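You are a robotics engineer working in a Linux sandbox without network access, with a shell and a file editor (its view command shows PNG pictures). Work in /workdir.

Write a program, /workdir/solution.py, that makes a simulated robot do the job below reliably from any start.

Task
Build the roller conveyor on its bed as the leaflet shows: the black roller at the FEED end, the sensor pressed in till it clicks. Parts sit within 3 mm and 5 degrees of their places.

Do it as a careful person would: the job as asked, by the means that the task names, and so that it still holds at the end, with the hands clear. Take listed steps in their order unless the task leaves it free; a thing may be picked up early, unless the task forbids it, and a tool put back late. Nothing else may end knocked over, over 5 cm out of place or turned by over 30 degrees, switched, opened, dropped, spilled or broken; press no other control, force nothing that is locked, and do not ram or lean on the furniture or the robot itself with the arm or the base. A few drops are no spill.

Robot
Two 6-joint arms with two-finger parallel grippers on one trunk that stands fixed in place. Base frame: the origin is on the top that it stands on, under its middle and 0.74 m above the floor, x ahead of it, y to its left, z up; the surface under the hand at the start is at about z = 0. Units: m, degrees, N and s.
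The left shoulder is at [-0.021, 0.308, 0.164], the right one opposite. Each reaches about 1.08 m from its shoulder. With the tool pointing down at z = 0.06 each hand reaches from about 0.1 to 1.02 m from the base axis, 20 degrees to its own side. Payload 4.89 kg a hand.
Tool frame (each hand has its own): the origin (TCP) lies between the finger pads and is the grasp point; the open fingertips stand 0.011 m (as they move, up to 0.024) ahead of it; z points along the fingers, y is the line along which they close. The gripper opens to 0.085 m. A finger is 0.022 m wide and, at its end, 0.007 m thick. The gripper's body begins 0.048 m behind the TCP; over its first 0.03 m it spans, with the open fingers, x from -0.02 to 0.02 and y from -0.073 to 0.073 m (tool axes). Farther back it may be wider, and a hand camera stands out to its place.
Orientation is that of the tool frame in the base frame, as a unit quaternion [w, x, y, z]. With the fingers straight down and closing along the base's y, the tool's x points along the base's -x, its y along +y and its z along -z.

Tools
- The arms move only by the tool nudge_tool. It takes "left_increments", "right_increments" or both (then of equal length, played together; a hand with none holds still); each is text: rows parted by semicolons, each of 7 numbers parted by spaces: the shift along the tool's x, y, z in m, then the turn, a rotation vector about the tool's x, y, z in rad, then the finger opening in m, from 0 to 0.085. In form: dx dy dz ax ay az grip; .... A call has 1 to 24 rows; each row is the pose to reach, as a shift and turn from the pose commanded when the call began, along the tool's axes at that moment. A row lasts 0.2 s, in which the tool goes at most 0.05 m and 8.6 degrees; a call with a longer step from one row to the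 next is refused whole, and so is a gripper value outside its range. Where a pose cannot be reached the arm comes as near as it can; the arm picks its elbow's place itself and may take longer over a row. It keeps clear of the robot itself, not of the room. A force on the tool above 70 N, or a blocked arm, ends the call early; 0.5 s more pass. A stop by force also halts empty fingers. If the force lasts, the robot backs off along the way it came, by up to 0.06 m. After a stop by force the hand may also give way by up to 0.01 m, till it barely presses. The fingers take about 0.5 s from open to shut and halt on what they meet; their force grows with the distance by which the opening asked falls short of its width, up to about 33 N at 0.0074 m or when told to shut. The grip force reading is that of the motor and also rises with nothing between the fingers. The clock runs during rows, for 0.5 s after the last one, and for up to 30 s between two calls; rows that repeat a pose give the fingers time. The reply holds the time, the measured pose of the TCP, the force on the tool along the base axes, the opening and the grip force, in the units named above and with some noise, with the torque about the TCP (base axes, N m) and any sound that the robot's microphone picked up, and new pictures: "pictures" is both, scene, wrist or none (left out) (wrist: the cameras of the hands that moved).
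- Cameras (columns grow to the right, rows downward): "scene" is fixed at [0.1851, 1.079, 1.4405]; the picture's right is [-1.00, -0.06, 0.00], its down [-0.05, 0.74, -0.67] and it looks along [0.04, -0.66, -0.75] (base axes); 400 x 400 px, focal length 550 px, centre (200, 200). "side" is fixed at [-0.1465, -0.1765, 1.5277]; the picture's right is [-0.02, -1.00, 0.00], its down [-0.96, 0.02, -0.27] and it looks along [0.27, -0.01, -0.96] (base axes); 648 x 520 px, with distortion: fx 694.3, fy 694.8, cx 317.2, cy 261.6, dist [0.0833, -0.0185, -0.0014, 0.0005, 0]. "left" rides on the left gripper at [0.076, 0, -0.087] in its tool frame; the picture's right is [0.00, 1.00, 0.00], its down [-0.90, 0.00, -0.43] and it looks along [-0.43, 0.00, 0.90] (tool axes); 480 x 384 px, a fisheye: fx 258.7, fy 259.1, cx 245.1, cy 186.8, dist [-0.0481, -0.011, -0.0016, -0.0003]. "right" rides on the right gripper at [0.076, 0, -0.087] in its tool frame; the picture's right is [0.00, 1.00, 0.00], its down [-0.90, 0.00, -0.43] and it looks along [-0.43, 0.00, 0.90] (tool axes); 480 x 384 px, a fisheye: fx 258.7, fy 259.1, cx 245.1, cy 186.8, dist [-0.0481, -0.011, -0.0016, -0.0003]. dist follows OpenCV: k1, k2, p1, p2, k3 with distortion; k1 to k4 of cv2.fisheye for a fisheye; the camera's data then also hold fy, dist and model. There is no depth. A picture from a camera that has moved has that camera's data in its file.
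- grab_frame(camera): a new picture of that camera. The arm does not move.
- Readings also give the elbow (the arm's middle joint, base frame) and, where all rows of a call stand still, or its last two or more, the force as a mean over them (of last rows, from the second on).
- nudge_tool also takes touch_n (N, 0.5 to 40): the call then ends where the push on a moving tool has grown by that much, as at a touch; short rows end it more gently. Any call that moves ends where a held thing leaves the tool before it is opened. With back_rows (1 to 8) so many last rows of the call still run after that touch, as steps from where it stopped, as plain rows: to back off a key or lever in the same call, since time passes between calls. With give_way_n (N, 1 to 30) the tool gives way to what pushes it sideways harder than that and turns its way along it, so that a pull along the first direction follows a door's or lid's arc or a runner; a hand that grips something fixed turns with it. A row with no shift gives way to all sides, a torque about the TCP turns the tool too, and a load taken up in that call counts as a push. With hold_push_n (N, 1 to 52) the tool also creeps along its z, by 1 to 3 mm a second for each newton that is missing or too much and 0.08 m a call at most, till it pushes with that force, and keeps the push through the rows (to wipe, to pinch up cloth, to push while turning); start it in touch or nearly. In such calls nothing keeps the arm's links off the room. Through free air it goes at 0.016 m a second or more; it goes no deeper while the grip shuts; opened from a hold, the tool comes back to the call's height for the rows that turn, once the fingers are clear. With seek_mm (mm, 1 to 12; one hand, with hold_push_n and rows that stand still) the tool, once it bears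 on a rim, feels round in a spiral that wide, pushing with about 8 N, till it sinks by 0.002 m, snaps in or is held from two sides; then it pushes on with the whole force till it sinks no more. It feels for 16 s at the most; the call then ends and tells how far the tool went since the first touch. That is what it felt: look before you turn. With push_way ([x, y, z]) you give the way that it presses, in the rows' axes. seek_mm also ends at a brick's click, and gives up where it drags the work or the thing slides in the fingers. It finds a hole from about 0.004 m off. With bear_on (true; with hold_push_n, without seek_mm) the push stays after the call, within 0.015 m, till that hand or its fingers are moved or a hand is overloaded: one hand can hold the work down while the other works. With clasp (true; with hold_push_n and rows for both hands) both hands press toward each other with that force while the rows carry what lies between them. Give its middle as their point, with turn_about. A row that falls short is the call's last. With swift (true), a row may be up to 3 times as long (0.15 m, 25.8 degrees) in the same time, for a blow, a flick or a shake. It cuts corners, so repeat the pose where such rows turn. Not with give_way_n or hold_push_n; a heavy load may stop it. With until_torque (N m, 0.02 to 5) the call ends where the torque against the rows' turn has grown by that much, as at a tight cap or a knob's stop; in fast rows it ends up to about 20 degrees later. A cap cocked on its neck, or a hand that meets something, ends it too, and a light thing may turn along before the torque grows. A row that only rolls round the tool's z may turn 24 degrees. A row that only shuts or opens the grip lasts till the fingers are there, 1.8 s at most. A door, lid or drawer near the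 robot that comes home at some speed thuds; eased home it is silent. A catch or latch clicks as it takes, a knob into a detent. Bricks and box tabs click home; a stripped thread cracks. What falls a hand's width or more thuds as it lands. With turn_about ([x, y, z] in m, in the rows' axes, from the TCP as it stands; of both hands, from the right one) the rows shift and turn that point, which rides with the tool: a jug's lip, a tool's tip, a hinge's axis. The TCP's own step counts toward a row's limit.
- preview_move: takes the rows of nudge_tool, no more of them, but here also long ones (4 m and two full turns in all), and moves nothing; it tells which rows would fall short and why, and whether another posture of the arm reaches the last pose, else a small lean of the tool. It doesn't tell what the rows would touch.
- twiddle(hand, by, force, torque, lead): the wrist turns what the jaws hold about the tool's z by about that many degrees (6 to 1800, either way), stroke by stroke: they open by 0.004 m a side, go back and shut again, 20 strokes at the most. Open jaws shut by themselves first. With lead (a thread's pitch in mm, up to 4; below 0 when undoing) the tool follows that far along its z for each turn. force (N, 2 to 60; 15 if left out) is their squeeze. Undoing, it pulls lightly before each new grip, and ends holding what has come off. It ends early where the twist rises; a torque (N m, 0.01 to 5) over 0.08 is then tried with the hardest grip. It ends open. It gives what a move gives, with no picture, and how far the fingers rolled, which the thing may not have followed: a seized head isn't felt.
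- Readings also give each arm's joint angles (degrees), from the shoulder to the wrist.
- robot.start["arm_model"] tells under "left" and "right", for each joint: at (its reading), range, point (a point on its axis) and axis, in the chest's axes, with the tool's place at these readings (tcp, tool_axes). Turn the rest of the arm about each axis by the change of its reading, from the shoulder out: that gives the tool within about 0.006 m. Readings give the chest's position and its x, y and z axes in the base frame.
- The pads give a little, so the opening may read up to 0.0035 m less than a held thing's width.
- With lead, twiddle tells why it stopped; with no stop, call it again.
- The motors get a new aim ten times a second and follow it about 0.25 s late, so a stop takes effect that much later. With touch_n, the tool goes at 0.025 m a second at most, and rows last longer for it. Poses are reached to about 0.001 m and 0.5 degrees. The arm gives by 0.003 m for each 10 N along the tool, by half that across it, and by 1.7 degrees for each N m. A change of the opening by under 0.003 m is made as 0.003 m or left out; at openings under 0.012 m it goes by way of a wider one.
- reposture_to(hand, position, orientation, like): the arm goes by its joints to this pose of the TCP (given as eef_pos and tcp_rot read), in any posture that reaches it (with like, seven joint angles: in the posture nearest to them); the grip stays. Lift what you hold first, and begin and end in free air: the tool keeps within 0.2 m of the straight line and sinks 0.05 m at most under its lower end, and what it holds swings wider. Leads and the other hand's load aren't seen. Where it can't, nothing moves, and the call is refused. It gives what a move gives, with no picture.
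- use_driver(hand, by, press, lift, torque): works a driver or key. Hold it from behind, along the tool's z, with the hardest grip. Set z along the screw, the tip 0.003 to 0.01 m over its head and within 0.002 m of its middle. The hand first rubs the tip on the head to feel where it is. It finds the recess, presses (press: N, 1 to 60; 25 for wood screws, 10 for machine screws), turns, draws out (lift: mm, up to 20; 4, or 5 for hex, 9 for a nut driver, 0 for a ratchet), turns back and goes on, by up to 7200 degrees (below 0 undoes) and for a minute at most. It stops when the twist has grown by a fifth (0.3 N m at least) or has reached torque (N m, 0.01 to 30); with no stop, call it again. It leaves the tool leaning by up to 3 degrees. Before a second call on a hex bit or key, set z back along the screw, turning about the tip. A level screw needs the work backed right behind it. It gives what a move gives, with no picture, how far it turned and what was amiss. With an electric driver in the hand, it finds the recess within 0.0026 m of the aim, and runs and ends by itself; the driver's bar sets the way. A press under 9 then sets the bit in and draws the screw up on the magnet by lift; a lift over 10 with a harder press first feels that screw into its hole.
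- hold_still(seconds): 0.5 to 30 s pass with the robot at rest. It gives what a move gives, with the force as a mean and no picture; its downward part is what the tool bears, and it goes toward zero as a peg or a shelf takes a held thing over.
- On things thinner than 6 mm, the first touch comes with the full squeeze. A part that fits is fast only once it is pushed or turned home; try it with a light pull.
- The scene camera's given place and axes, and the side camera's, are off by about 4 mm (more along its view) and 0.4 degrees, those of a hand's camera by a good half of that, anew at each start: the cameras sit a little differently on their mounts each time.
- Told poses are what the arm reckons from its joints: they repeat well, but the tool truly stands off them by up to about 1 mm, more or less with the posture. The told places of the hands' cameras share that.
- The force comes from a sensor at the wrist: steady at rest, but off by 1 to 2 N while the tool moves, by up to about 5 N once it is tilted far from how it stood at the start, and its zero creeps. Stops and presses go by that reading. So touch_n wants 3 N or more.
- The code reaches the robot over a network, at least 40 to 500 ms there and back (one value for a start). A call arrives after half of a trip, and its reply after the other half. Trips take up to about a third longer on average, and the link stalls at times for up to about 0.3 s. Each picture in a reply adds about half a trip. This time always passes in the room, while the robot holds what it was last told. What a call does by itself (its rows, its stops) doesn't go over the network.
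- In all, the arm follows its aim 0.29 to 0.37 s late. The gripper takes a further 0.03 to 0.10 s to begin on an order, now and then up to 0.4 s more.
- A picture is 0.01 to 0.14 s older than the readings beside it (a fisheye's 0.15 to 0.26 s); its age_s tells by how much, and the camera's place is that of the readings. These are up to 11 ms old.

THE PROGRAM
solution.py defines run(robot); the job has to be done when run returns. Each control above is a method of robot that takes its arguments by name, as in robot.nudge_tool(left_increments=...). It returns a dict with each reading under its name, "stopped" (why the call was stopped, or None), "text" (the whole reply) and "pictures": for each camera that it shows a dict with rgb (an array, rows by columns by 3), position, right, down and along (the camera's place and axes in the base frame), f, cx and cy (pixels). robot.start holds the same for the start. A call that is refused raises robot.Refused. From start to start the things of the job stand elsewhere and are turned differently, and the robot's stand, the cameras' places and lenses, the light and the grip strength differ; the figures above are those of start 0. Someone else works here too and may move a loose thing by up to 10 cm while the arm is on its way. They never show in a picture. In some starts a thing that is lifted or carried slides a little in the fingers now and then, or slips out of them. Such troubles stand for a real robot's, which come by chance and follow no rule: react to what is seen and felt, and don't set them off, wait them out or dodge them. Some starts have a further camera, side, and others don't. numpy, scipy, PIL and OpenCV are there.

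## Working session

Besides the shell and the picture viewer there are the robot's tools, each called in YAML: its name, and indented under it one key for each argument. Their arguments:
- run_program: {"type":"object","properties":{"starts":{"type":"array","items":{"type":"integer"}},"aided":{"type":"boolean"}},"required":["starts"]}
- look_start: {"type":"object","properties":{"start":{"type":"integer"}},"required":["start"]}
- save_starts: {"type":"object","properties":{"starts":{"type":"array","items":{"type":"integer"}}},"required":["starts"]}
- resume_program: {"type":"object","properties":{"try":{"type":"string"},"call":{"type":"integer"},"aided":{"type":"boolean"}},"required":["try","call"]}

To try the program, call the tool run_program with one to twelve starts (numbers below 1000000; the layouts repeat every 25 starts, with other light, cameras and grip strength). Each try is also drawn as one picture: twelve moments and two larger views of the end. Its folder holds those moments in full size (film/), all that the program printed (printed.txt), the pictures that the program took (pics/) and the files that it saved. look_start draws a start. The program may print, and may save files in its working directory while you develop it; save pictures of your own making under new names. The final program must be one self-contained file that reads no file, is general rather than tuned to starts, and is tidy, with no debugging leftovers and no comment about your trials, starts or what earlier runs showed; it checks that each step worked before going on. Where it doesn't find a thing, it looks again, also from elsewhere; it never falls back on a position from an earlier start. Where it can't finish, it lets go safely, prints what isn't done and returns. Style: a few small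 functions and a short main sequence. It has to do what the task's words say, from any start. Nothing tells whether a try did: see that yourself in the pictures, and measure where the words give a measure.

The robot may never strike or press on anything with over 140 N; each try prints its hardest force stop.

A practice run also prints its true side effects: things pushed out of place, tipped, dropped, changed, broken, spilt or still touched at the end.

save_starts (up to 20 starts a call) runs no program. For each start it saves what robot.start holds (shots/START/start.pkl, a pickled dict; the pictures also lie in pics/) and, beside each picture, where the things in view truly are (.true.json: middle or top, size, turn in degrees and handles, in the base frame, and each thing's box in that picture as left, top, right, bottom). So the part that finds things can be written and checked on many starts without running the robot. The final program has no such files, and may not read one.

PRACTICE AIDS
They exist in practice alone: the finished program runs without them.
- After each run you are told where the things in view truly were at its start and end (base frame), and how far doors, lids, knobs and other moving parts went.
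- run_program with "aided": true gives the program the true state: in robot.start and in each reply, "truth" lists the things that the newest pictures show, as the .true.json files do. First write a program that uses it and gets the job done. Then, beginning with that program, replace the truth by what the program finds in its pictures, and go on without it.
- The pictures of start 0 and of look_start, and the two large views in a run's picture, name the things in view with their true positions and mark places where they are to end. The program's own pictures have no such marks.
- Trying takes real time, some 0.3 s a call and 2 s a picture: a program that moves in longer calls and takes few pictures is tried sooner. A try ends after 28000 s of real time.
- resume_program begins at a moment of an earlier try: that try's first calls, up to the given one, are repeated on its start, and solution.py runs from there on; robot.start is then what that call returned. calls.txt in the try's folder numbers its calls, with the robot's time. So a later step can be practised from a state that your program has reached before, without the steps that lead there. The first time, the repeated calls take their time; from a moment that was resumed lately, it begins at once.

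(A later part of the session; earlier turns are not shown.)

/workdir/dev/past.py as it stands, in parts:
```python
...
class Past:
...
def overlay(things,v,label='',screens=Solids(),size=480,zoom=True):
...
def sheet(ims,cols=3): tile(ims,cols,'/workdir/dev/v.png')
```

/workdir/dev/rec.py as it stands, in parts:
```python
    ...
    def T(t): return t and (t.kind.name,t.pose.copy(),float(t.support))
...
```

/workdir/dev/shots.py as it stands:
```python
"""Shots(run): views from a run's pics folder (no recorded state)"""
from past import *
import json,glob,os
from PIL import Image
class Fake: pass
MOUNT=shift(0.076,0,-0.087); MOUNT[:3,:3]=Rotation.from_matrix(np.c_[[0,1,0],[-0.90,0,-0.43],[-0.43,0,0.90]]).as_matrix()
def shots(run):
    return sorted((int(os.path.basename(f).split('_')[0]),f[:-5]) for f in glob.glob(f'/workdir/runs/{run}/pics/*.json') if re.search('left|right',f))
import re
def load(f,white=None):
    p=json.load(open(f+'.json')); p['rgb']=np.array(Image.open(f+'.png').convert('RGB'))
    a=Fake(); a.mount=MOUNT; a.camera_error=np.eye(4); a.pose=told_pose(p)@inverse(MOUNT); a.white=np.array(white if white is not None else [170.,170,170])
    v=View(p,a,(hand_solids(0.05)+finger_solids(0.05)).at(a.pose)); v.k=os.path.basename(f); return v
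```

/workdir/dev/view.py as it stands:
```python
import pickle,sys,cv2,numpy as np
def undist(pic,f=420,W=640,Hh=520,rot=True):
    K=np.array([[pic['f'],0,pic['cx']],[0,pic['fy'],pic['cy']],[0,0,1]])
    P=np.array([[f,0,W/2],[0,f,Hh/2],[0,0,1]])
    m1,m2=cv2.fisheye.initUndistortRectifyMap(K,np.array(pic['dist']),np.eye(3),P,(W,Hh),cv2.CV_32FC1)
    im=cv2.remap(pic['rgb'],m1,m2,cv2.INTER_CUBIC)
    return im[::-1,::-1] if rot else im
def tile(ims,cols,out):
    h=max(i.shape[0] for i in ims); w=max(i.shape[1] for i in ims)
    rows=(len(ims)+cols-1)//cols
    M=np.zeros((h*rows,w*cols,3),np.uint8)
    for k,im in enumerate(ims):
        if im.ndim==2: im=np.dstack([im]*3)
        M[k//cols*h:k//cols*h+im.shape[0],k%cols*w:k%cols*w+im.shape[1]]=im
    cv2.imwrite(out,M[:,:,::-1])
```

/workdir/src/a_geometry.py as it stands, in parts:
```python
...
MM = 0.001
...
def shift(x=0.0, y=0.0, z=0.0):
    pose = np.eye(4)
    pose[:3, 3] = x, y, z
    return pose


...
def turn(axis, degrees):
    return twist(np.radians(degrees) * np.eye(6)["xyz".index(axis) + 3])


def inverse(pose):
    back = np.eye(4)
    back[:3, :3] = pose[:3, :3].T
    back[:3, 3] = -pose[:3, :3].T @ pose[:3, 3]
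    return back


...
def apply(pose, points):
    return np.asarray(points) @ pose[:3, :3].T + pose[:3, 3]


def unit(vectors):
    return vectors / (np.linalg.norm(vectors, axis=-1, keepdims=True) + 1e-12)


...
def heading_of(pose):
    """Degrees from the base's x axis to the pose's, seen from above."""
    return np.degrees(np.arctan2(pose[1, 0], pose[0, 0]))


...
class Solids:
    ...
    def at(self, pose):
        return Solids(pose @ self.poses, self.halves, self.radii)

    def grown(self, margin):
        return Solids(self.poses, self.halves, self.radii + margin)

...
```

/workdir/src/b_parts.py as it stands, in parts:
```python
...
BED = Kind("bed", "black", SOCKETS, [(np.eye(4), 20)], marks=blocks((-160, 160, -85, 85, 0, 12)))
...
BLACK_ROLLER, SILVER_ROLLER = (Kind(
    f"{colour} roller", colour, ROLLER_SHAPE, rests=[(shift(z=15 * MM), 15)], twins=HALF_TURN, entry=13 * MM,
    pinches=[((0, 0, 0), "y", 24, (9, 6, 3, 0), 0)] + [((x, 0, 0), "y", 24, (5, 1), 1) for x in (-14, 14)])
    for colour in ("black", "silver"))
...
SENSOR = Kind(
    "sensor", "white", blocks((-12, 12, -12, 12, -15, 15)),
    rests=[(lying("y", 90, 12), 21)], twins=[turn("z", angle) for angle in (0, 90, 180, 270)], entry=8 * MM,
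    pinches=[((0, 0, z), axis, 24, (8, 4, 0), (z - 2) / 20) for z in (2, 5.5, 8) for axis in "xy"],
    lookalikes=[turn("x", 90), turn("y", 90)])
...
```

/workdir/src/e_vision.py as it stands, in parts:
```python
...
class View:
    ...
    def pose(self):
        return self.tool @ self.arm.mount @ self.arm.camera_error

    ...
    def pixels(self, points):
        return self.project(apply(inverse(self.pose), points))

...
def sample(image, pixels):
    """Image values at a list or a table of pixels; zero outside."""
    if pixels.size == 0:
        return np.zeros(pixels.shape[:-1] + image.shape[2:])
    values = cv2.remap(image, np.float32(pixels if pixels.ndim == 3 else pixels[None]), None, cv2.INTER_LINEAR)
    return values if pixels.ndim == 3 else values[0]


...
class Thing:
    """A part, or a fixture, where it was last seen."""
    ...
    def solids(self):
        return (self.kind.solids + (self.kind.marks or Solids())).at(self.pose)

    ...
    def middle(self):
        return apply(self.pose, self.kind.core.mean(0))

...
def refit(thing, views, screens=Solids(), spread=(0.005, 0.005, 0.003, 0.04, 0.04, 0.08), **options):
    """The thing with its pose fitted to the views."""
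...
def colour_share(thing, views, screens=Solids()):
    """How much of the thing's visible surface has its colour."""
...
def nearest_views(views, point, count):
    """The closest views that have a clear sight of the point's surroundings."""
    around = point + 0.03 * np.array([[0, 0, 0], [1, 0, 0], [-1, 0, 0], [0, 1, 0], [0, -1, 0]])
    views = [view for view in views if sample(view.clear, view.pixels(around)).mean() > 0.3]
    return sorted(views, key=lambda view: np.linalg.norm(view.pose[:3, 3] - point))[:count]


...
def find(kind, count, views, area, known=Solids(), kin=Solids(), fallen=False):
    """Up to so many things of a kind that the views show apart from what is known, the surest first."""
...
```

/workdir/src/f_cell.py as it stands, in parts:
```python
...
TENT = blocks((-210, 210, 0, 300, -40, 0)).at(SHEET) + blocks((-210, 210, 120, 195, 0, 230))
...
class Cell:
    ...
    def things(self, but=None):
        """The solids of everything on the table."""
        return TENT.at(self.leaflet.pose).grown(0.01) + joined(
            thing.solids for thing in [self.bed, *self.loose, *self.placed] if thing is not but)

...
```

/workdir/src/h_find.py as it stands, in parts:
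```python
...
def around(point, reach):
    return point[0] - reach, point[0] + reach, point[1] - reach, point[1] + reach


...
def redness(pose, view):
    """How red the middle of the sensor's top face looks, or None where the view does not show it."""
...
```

View /workdir/dev/v.png

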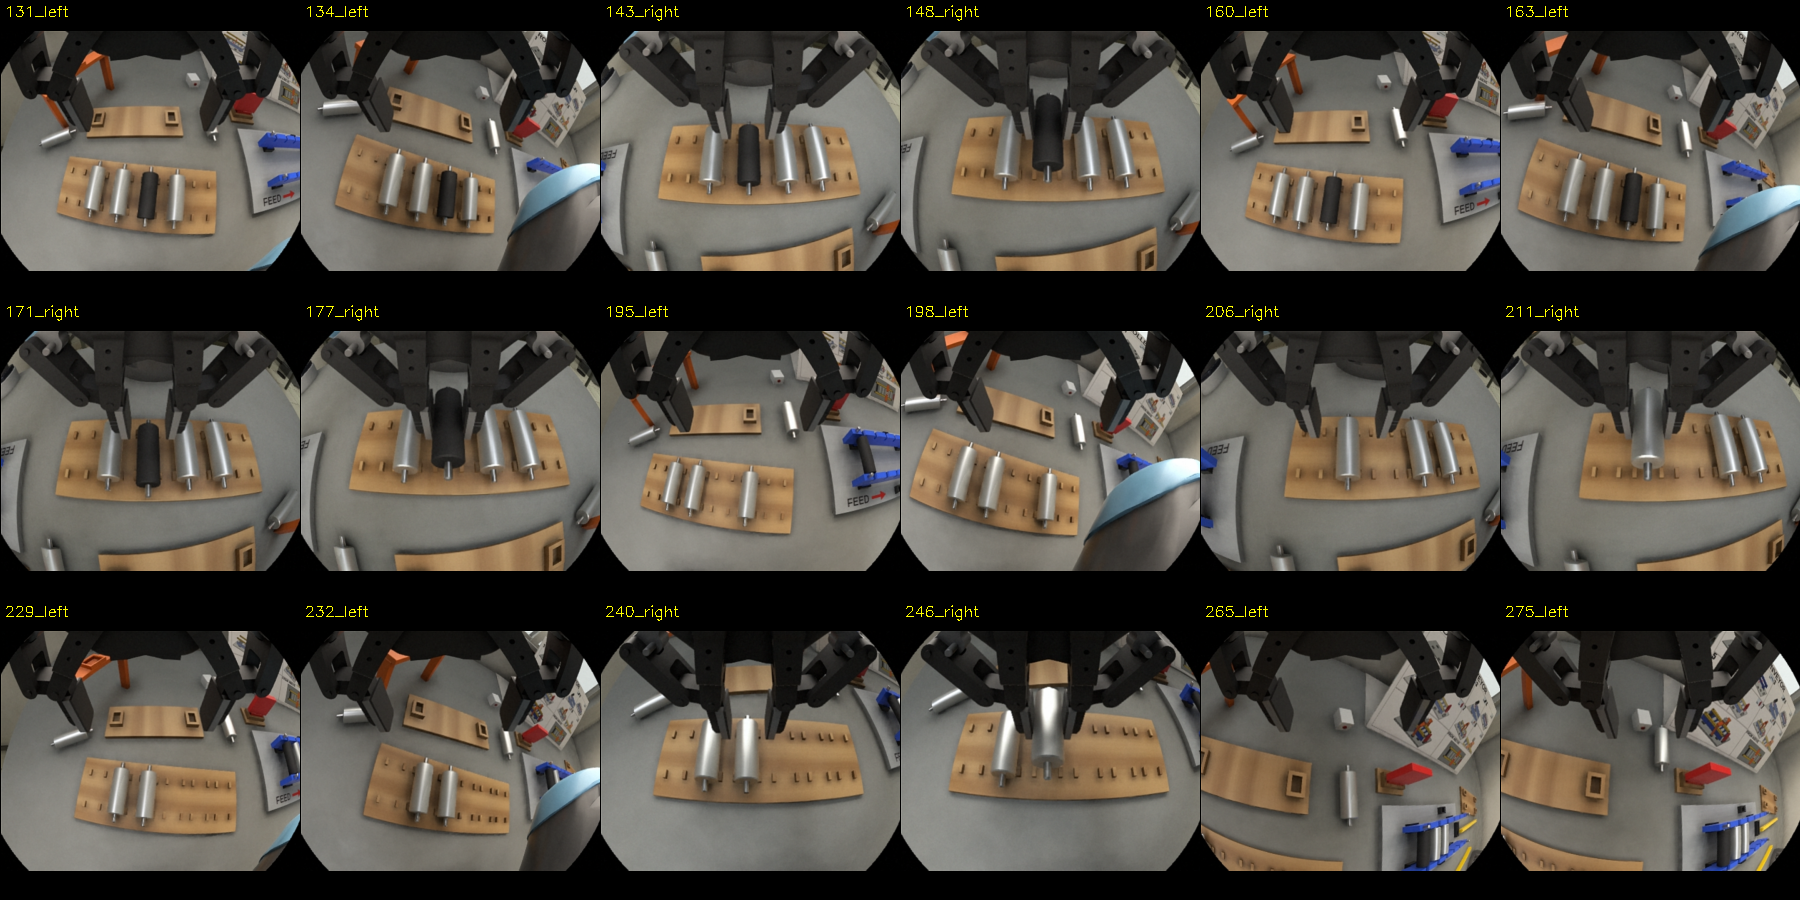

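```bash
cd /workdir/dev; cat > t40.py <<'E'
from shots import *
S=shots('023_start110')
tgt=Thing(SILVER_ROLLER,shift(0.278,0.469,0.018)@turn('z',-6))
ims=[]
for k,f in S:
    p=json.load(open(f+'.json'))
    if 300<k<480:
        e,z=np.array(p['position']),np.array(p['along']); print(k,f[-4:],np.round(e-z*e[2]/z[2],2)[:2],round(e[2],2),end='; ')
    if np.linalg.norm(np.array(p['position'])[:2]-tgt.middle[:2])<0.22 and len(ims)<15 and k>300:
        v=load(f); ims.append(overlay([],v,'',size=300))
sheet(ims,5)
E
python t40.py
```

```text
303 left [0.29 0.03] 0.2; 306 left [0.37 0.51] 0.24; 310 left [0.48 0.57] 0.2; 319 left [0.37 0.57] 0.18; 324 left [0.37 0.55] 0.17; 329 left [ 0.31 -0.01] 0.23; 337 left [ 0.32 -0.01] 0.22; 342 ight [ 0.46 -0.03] 0.36; 345 ight [0.46 0.1 ] 0.3; 350 left [0.46 0.2 ] 0.36; 354 left [0.46 0.2 ] 0.31; 359 ight [ 0.23 -0.03] 0.36; 362 ight [ 0.19 -0.12] 0.31; 367 ight [ 0.46 -0.27] 0.36; 370 ight [ 0.45 -0.26] 0.31; 376 left [0.23 0.2 ] 0.36; 379 left [0.22 0.2 ] 0.31; 384 ight [ 0.19 -0.18] 0.36; 388 ight [ 0.1  -0.15] 0.35; 391 ight [ 0.65 -0.18] 0.36; 395 ight [ 0.68 -0.14] 0.3; 400 left [0.46 0.44] 0.36; 403 left [0.45 0.44] 0.31; 408 left [0.69 0.44] 0.36; 411 left [0.68 0.56] 0.3; 416 ight [ 0.42 -0.59] 0.36; 419 ight [ 0.42 -0.59] 0.31; 423 ight [ 0.21 -0.5 ] 0.35; 426 ight [ 0.19 -0.59] 0.31; 429 ight [ 0.56 -0.63] 0.36; 432 ight [ 0.56 -0.68] 0.31; 437 left [0.42 0.76] 0.36; 440 left [0.33 0.78] 0.35; 443 left [0.08 1.04] 0.24; 446 left [0.15 0.96] 0.21; 449 left [0.15 1.21] 0.24; 453 left [0.19 1.21] 0.2; 456 left [0.11 1.47] 0.22; 459 left [0.2  1.62] 0.15; 463 left [0.1 0.8] 0.36; 466 left [0.1  0.78] 0.35; 469 left [0.56 0.79] 0.36; 472 left [0.56 0.78] 0.35; 475 left [0.57 0.88] 0.24; 478 left [0.57 0.88] 0.21; 
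```

View /workdir/dev/v.png

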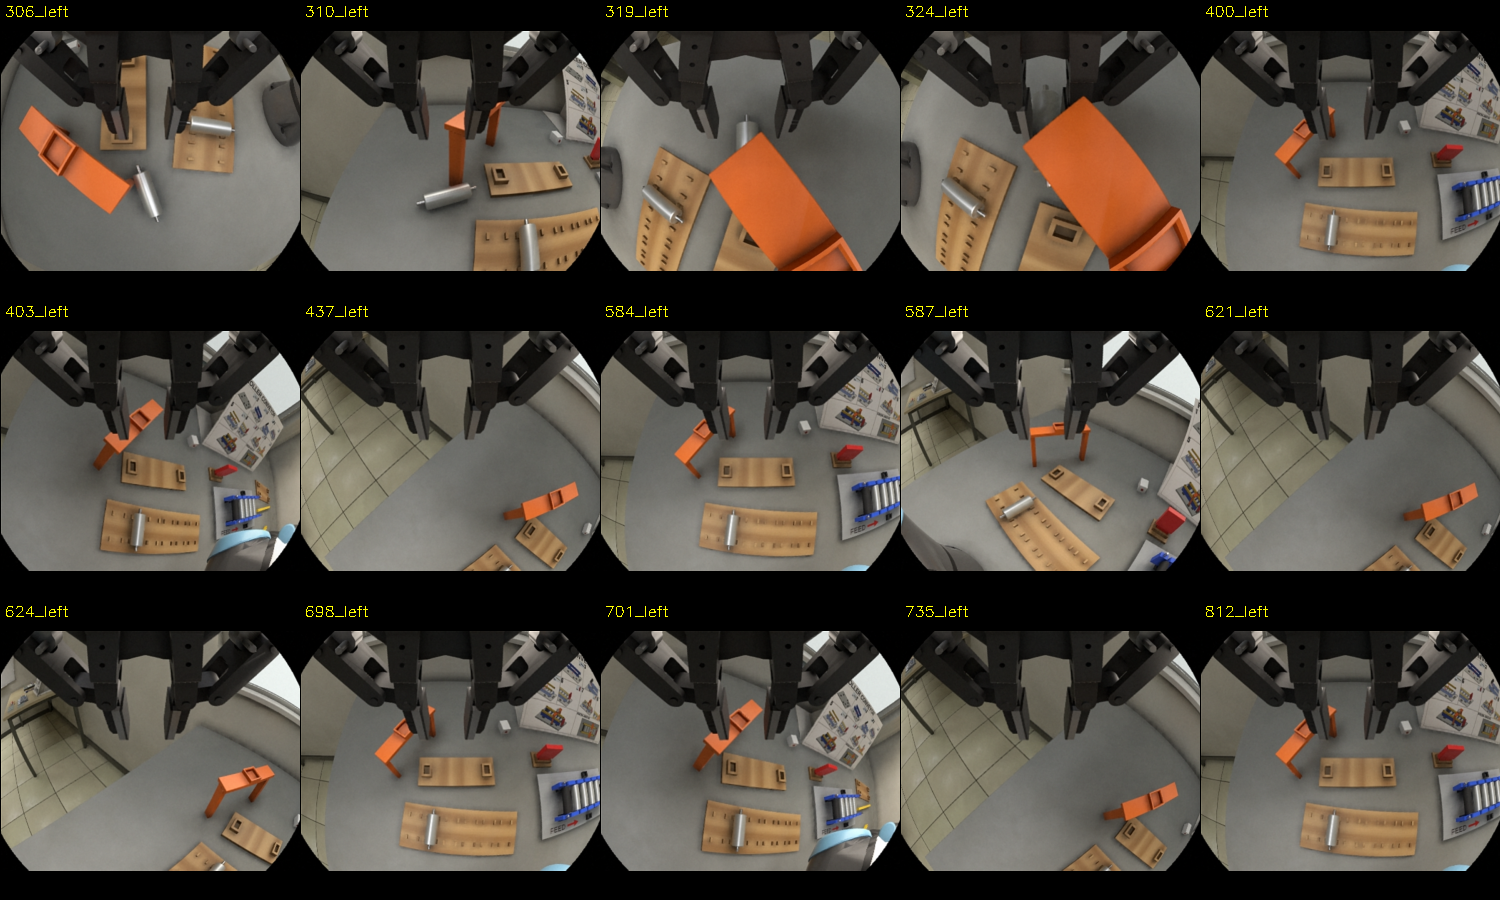

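```bash
cd /workdir/dev; cat > t41.py <<'E'
from shots import *
S=dict((k,f) for k,f in shots('023_start110') if k)
bed=Thing(BED,shift(0.31,0.05,0)@turn('z',-90))
def white(k):
    v=load(S[k]); return np.median(sample(v.image,v.pixels(apply(bed.pose,np.linspace((-0.06, 0, 0.012), (0.06, 0, 0.012), 30)))),axis=0)
ks=[k for k in S if k<75]; print([(k,S[k][-4:]) for k in ks])
W={'left':white([k for k in ks if S[k].endswith('left')][-2]),'ight':white([k for k in ks if S[k].endswith('right')][-2])}; print(W)
V=lambda k: load(S[k],W[S[k][-4:]])
vs=[V(400),V(403)]
for t in find(SILVER_ROLLER,2,vs,around((0.42,0.44),0.29),bed.solids): print(np.round(t.middle,3),round(t.support,2))
vs=[V(k) for k in ks if k<62]
area=(0.31-0.36,0.31+0.42,0.05-0.72,0.05+0.72)
known=bed.solids.grown(0.015)+TENT.at(shift(0.55,0.013,0)@turn('z',-95))
for kind,n in (BLACK_ROLLER,1),(SENSOR,4),(SILVER_ROLLER,7):
  for t in find(kind,n,vs,area,known): print(kind.name,np.round(t.middle,3),round(t.support,2))
E
time python t41.py
```

```text
[(6, 'left'), (9, 'left'), (13, 'ight'), (16, 'ight'), (20, 'ight'), (23, 'ight'), (27, 'left'), (30, 'left'), (38, 'left'), (42, 'left'), (45, 'left'), (49, 'left'), (55, 'ight'), (58, 'ight'), (62, 'ight'), (65, 'ight'), (69, 'ight'), (73, 'ight')]
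{'left': array([177.41176, 174.9028 , 167.01816], dtype=float32), 'ight': array([155.43027, 156.16809, 151.87814], dtype=float32)}
[0.274 0.468 0.018] 0.88
black roller [0.265 0.388 0.019] 0.66
sensor [0.287 0.466 0.009] 0.63
silver roller [0.272 0.467 0.017] 0.7
silver roller [0.269 0.427 0.017] 0.66
silver roller [0.26  0.347 0.019] 0.61
silver roller [0.407 0.269 0.012] 0.47
silver roller [0.375 0.569 0.015] 0.49
silver roller [0.54  0.134 0.011] 0.37
real	0m3.185s
user	0m3.281s
sys	0m0.170s
```

View /workdir/runs/023_start116/film.png

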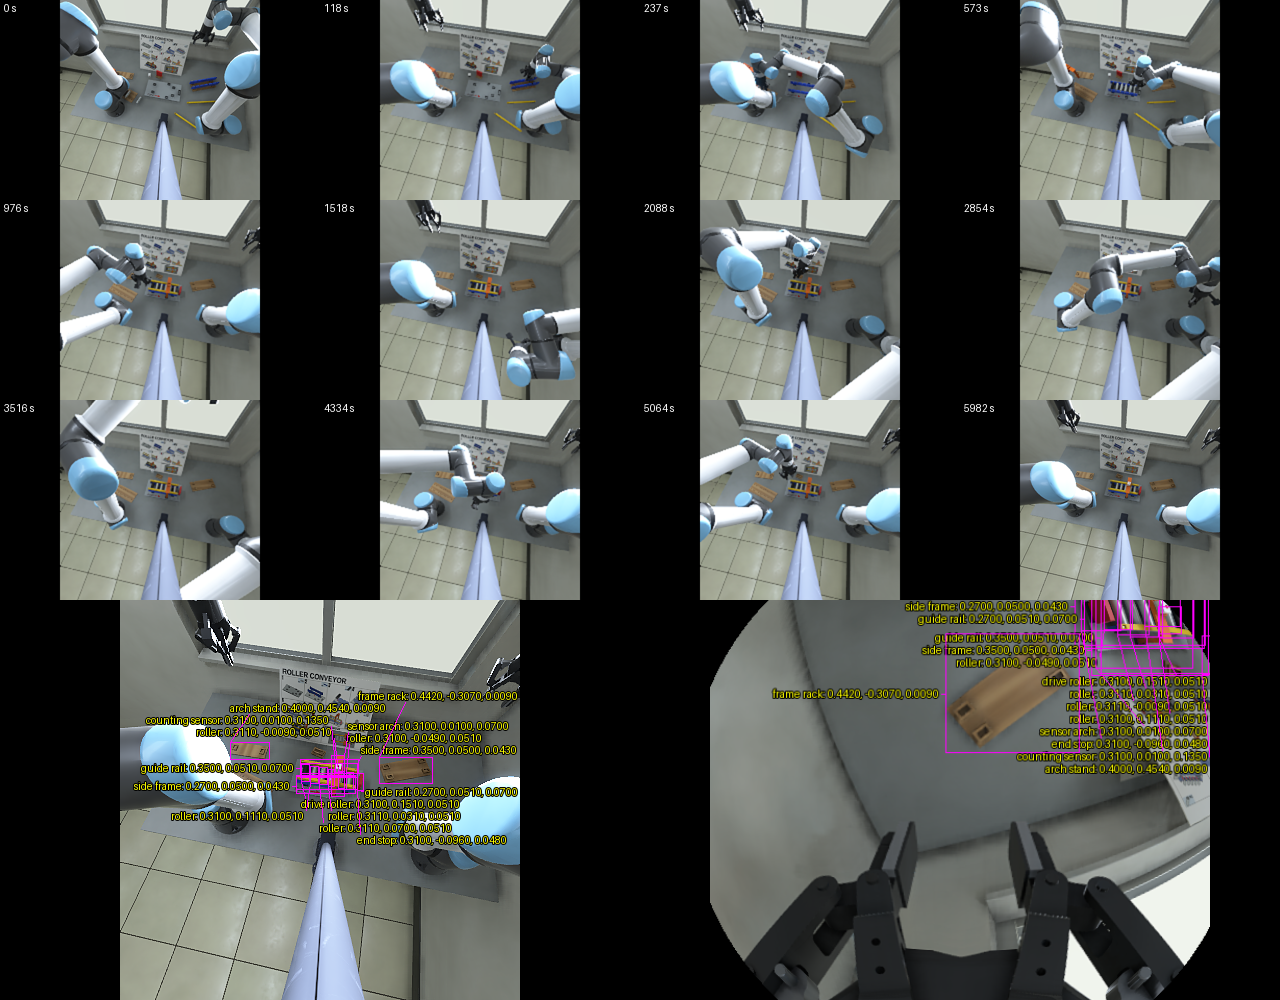

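```bash
cd /workdir/dev; cat > t40.py <<'E'
from shots import *
S=shots('023_start116')
ims=[]
for k,f in S:
    p=json.load(open(f+'.json'))
    if 395<k<520:
        e,z=np.array(p['position']),np.array(p['along']); print(k,f[-4:],np.round(e-z*e[2]/z[2],2)[:2],round(e[2],2),end='; ')
        if len(ims)<20 and k>410: ims.append(overlay([],load(f),'',size=300))
sheet(ims,5)
E
python t40.py
```

```text
398 ight [0.46 0.14] 0.2; 403 ight [0.46 0.13] 0.19; 406 ight [ 0.33 -0.1 ] 0.21; 413 ight [ 0.33 -0.1 ] 0.21; 419 left [0.46 0.64] 0.33; 422 left [0.51 0.51] 0.3; 426 left [0.4 0.6] 0.26; 431 left [0.4  0.59] 0.25; 435 left [0.36 0.01] 0.27; 443 left [0.37 0.01] 0.26; 446 left [0.5  0.21] 0.22; 449 left [0.45 0.3 ] 0.18; 452 left [0.4  0.26] 0.23; 455 left [0.45 0.28] 0.2; 459 left [0.45 0.21] 0.13; 464 left [0.44 0.21] 0.12; 472 left [0.44 0.13] 0.23; 475 left [0.38 0.03] 0.19; 478 left [ 0.31 -0.04] 0.28; 481 left [0.2  0.02] 0.26; 484 left [0.49 0.07] 0.26; 487 left [0.45 0.2 ] 0.36; 490 left [0.46 0.2 ] 0.31; 494 left [0.53 0.29] 0.3; 497 left [0.65 0.23] 0.26; 502 ight [0.56 0.  ] 0.29; 505 ight [0.47 0.17] 0.25; 508 ight [0.35 0.13] 0.47; 511 ight [0.38 0.09] 0.46; 514 ight [0.24 0.06] 0.36; 517 ight [0.33 0.14] 0.31; 
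```

View /workdir/dev/v.png

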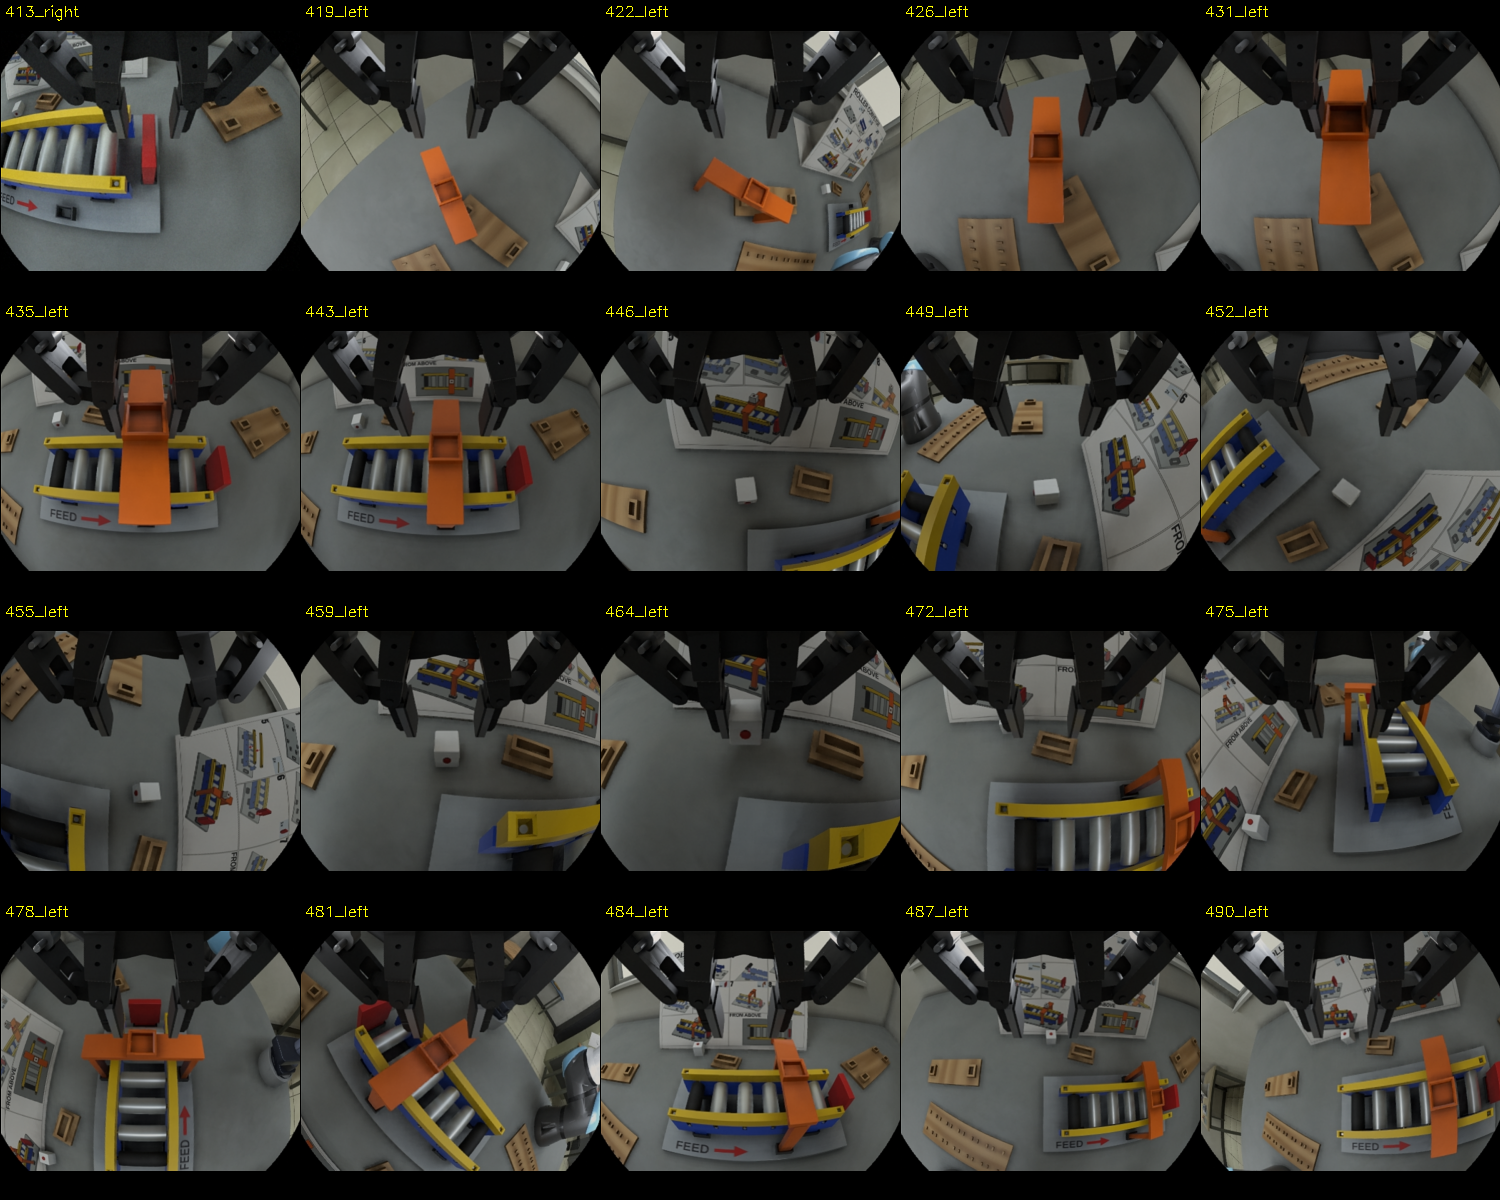

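```bash
cd /workdir/dev; ls ../shots | tr '\n' ' '; cat > t42.py <<'E'
from past import *
import glob,os,json
def truth(start):
    out={}
    for d in glob.glob('/workdir/shots/*'):
        if int(os.path.basename(d))%25==start%25:
            for f in glob.glob(d+'/pics/*.true.json'):
                j=json.load(open(f)); j=j if isinstance(j,list) else j.get('things',j)
                for t in j: out[t['name']]=t
    return out
for d in sorted(glob.glob('/workdir/runs/02[012]*')):
    run=os.path.basename(d); P=Past(run); T=truth(int(run.split('start')[1]))['leaflet']
    k0=[k for k in P.keys if P.S[k]['caller']=='look_at'][0]
    views=[P.at(k)[2] for k in P.keys if k<k0]; c=P.at(k0)[0]
    new=refit(c.leaflet,nearest_views(views,c.leaflet.middle,16))
    m=T.get('middle')
    print(run,np.round(apply(inverse(c.leaflet.pose),m)*1000,1),round(heading_of(c.leaflet.pose)-T['turn'],1) if 'turn' in T else T,round(c.leaflet.support,2),'|',np.round(apply(inverse(new.pose),m)*1000,1),round(new.support,2),np.round(new.pose[2]*1000))
E
python t42.py 2>&1 | cut -c1-420 | head -20; cat rec.py
```

```text
0 1 10 11 12 13 14 15 16 17 18 19 2 20 21 22 23 24 3 4 5 6 7 8 9 Traceback (most recent call last):
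  File "/workdir/dev/t42.py", line 17, in <module>
    print(run,np.round(apply(inverse(c.leaflet.pose),m)*1000,1),round(heading_of(c.leaflet.pose)-T['turn'],1) if 'turn' in T else T,round(c.leaflet.support,2),'|',np.round(apply(inverse(new.pose),m)*1000,1),round(new.support,2),np.round(new.pose[2]*1000))
                       ~~~~~^^^^^^^^^^^^^^^^^^^^^^^^^^^
  File "/workdir/src/a_geometry.py", line 65, in apply
    return np.asarray(points) @ pose[:3, :3].T + pose[:3, 3]
           ~~~~~~~~~~~~~~~~~~~^~~~~~~~~~~~~~~~
ValueError: matmul: Input operand 0 does not have enough dimensions (has 0, gufunc core with signature (n?,k),(k,m?)->(n?,m?) requires 1)
import pickle,time,sys
def hook(calls_len,states):
    """record light cell state at each snap"""
    import f_cell
    orig=f_cell.Cell.snap
    def T(t): return t and (t.kind.name,t.pose.copy(),float(t.support))
    def snap(c,arm):
        v=orig(c,arm); v.k=calls_len()
        states[v.k]=dict(side=arm.side,caller=sys._getframe(1).f_code.co_name,arms={a.side:(a.pose.copy(),a.opening,T(a.load)) for a in c.arms},
                         loose=[T(t) for t in c.loose],placed=[T(t) for t in c.placed],bed=T(c.bed),leaflet=T(c.leaflet))
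        states['cal']={a.side:(a.camera_error.copy(),a.white.copy()) for a in c.arms}
        return v
    f_cell.Cell.snap=snap
class Recorder:
    """Wraps the robot, keeps every call and reply for offline replay."""
    def __init__(s,robot):
        s.robot=robot; s.start=robot.start; s.Refused=robot.Refused; s.calls=[]; s.states={}
        hook(lambda:len(s.calls),s.states)
    def __getattr__(s,name):
        f=getattr(s.robot,name)
        def call(**kw):
            try: r=f(**kw)
            except s.Refused as e:
                s.calls.append((name,kw,str(e))); raise
            s.calls.append((name,kw,r))
            if name=='grab_frame': print(f'      #{len(s.calls)}',end='')
            return r
        return call
    def save(s):
        pickle.dump((s.start,s.calls),open('rec.pkl','wb')); pickle.dump(s.states,open('states.pkl','wb'))
class Replay:
    class Refused(Exception): pass
    def __init__(s,path): s.start,s.calls=pickle.load(open(path,'rb')); s.k=0
    def __getattr__(s,name):
        def call(**kw):
            if s.k>=len(s.calls): raise SystemExit('replay over')
            n,k,r=s.calls[s.k]; s.k+=1
            if n!=name: raise SystemExit(f'replay diverged at {s.k}: {n} vs {name}')
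            if isinstance(r,str): raise s.Refused(r)
            return r
        return call
```

```bash
cd /workdir/dev; python - <<'E'
import json,glob
j=json.load(open(glob.glob('/workdir/shots/0/pics/*scene.true.json')[0])); print(type(j)); j=j if isinstance(j,list) else j.get('things',j)
for t in j:
    if t['name'] in('leaflet','drive roller','counting sensor'): print(t)
E
```

```text
<class 'dict'>
{'name': 'drive roller', 'centre': [0.232, 0.045, 0.018], 'size': [0.024, 0.09, 0.024], 'yaw': -87.0, 'tilt': 3, 'foot_top_z': [0.005, 0.031], 'box': [193, 250, 222, 258]}
{'name': 'counting sensor', 'centre': [0.367, -0.03, 0.012], 'size': [0.024, 0.024, 0.03], 'yaw': 36.0, 'tilt': 90, 'foot_top_z': [0.0, 0.024], 'box': [162, 228, 174, 241]}
{'name': 'leaflet', 'centre': [0.618, -0.165, 0.133], 'size': [0.42, 0.193, 0.265], 'yaw': -88.0, 'tilt': 0, 'foot_top_z': [0.0, 0.265], 'box': [57, 104, 131, 252]}
```

```bash
cd /workdir/dev; sed -i "s/T.get('middle')/T['centre']/; s/T\['turn'\],1) if 'turn' in T else T/T['yaw'],1)/" t42.py; python t42.py 2>&1 | cut -c1-200 | head -20
```

```text
020_start28 [  0.3  94.8 133.5] 0.2 0.87 | [ -1.   94.2 131.2] 0.93 [  -0.  -15. 1000.    3.]
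020_start46 [ -1.3  92.3 133.3] 0.1 0.88 | [ -0.4  92.9 130.9] 0.93 [  0. -32. 999.   5.]
021_start28 [  0.3  94.6 133.4] 0.2 0.88 | [ -0.7  94.  130.8] 0.92 [  -3.  -18. 1000.    4.]
021_start32 [ -2.1  90.4 129.8] 0.3 0.84 | [ -1.1  92.4 130.3] 0.96 [   6.  -23. 1000.    5.]
021_start33 [ -1.6  91.2 134. ] -0.0 0.83 | [ -0.2  94.8 130.1] 0.96 [  -5.  -13. 1000.    4.]
021_start39 [  0.5  93.5 131.5] 0.1 0.85 | [  0.4  92.8 130.9] 0.94 [  -0.  -23. 1000.    4.]
022_start32 [ -3.   95.  134.4] 0.2 0.68 | [ -0.9  92.6 131. ] 0.96 [  -3.  -19. 1000.    4.]
022_start33 [ -1.9  91.  135.2] 0.2 0.86 | [ -0.7  93.5 131.5] 0.94 [  -6.  -22. 1000.    4.]
022_start54 [ -3.6  91.2 136. ] 0.3 0.87 | [  0.2  92.5 130.8] 0.9 [  2. -32. 999.   5.]
022_start55 [  0.8  91.4 131.7] -0.2 0.6 | [ -0.2  93.6 130.9] 0.93 [   7.  -25. 1000.    5.]
022_start56 [  1.1  94.7 130.3] 0.2 0.96 | [ -0.2  93.6 131.4] 0.96 [   3.  -19. 1000.    3.]
022_start59 [ -2.3  90.9 133.6] -0.1 0.81 | [ -0.4  92.5 131.1] 0.92 [   2.  -22. 1000.    4.]
```

```bash
cd /workdir/dev; cat > t43.py <<'E'
from past import *
import glob,os
G=np.array([(x,y,15) for x in range(-6,7,2) for y in range(-6,7,2)])*MM
def red2(pose,view):
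    px=view.pixels(apply(pose,G))
    if unit(view.pose[:3,3]-apply(pose,G[24]))@pose[:3,2]<0.3 or sample(view.clear,px).min()<1: return None
    r,g,b=(sample(view.image,px)/view.arm.white).T
    ratio=1-g/r
    return round(float(np.percentile(ratio,90)-np.percentile(ratio,10)),2)
rows=[]
for d in sorted(glob.glob('/workdir/runs/02[012]*')):
    run=os.path.basename(d); P=Past(run); K=P.keys
    for i,k in enumerate(K):
        if P.S[k]['caller']=='grip' and P.S[k]['loose']:
            c,arm,v=P.at(k); part=c.loose[0]; ks=[j for j in K[i-4:i] if P.S[j]['caller']=='look_at'][-(4 if part.kind is SENSOR else 2):]
            vs=[P.at(j)[2] for j in ks]; c,arm,v=P.at(k); part=c.loose[0]
            if part.kind is SENSOR:
                f=lambda x: None if x is None else round(float(x),2)
                print(run,k,[(f(redness(part.pose,w)),red2(part.pose,w)) for w in vs+[v] if red2(part.pose,w) is not None],'|',[red2(part.pose@turn(a,t),w) for a,t in (('x',180),('x',90),('x',-90),('y',90),('y',-90)) for w in vs if red2(part.pose@turn(a,t),w) is not None])
            sc=c.things(but=part); seen=refit(part,[v,*vs],sc,spread=(0.003,0.003,0.002,0.03,0.03,0.04))
            s0=refit(seen,[v],sc,spread=[1e-5]*6,reaches=(2,)).support; s1=refit(seen,[v],sc,spread=[3e-4]*3+[3e-3]*3,reaches=(4,2)).support
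            nxt=P.S[K[i+1]]['caller'] if i+1<len(K) else ''
            rows.append((run,k,part.kind.name,round(s0,2),round(s1,2),round(float(colour_share(seen,[v],sc)),2),nxt))
for r in rows:
    if r[3]<0.42 or r[6]!='measure_load': print(*r)
print(len(rows))
E
python t43.py 2>&1 | cut -c1-220 | head -90
```

```text
020_start46 481 [(0.7, 0.53), (1.0, 0.67)] | [0.02, 0.03, 0.02, 0.01, 0.01]
021_start28 450 [(0.8, 0.36), (0.84, 0.54)] | [0.01, 0.02, 0.01, 0.0, 0.0, 0.0]
021_start32 391 [(0.99, 0.56), (0.99, 0.68)] | [0.02, 0.03, 0.01, 0.01, 0.01, 0.01]
021_start39 411 [(0.89, 0.5), (0.92, 0.6)] | [0.01, 0.0, 0.01, 0.0]
021_start39 428 [(0.82, 0.45)] | [0.01, 0.01, 0.01, 0.01, 0.01, 0.0]
021_start39 497 [(0.75, 0.45), (0.91, 0.57)] | [0.01, 0.02, 0.0, 0.0, 0.0, 0.01]
022_start33 449 [(0.44, 0.43), (0.93, 0.65)] | [0.01, 0.03, 0.0, 0.02]
022_start54 437 [(0.95, 0.52), (0.96, 0.6)] | [0.02, 0.01, 0.01, 0.01]
022_start55 444 [(0.15, 0.34), (0.66, 0.59)] | [0.01, 0.01, 0.0, 0.01]
022_start56 418 [(0.98, 0.63)] | [0.02, 0.01, 0.01, 0.01]
020_start28 217 silver roller 0.4 0.39 0.49 measure_load
020_start28 336 guide rail 0.54 0.67 0.98 look_at
020_start28 520 end stop 0.35 0.37 0.92 look_at
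020_start28 536 end stop 0.13 0.14 0.96 look_at
020_start28 548 end stop 0.26 0.31 0.84 look_at
020_start28 567 end stop 0.13 0.13 0.77 measure_load
020_start28 593 end stop 0.18 0.19 0.9 
020_start46 424 end stop 0.4 0.33 0.99 measure_load
021_start28 327 guide rail 0.36 0.37 0.98 measure_load
021_start33 321 guide rail 0.61 0.61 0.98 look_at
021_start39 411 sensor 0.87 0.88 0.21 look_at
022_start32 172 silver roller 0.79 0.81 0.56 look_at
022_start32 216 silver roller 0.57 0.6 0.5 look_at
022_start32 493 silver roller 0.39 0.39 0.43 look_at
022_start32 510 silver roller 0.19 0.18 0.41 look_at
022_start32 592 silver roller 0.24 0.27 0.25 look_at
022_start32 646 silver roller 0.37 0.36 0.35 look_at
022_start32 703 silver roller 0.37 0.35 0.41 look_at
022_start32 845 silver roller 0.3 0.3 0.32 look_at
022_start32 997 silver roller 0.42 0.42 0.47 look_at
022_start32 1134 silver roller 0.36 0.37 0.45 look_at
022_start32 1227 silver roller 0.2 0.2 0.23 look_at
022_start32 1378 guide rail 0.54 0.54 0.98 look_at
022_start32 1389 guide rail 0.51 0.52 0.98 look_at
022_start54 121 black roller 0.86 0.9 0.97 look_at
022_start54 278 silver roller 0.32 0.33 0.39 measure_load
022_start54 336 guide rail 0.67 0.67 0.98 look_at
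022_start56 232 silver roller 0.01 0.01 0.49 look_at
022_start56 332 guide rail 0.37 0.37 0.98 measure_load
022_start59 272 silver roller 0.45 0.44 0.51 look_at
022_start59 288 silver roller 0.85 0.84 0.53 look_at
022_start59 305 silver roller 0.58 0.6 0.56 look_at
022_start59 322 silver roller 0.82 0.82 0.48 look_at
022_start59 338 silver roller 0.63 0.7 0.47 look_at
022_start59 355 silver roller 0.66 0.72 0.59 look_at
022_start59 374 silver roller 0.76 0.75 0.55 look_at
022_start59 392 silver roller 0.56 0.71 0.57 look_at
022_start59 408 silver roller 0.68 0.8 0.45 
186
```

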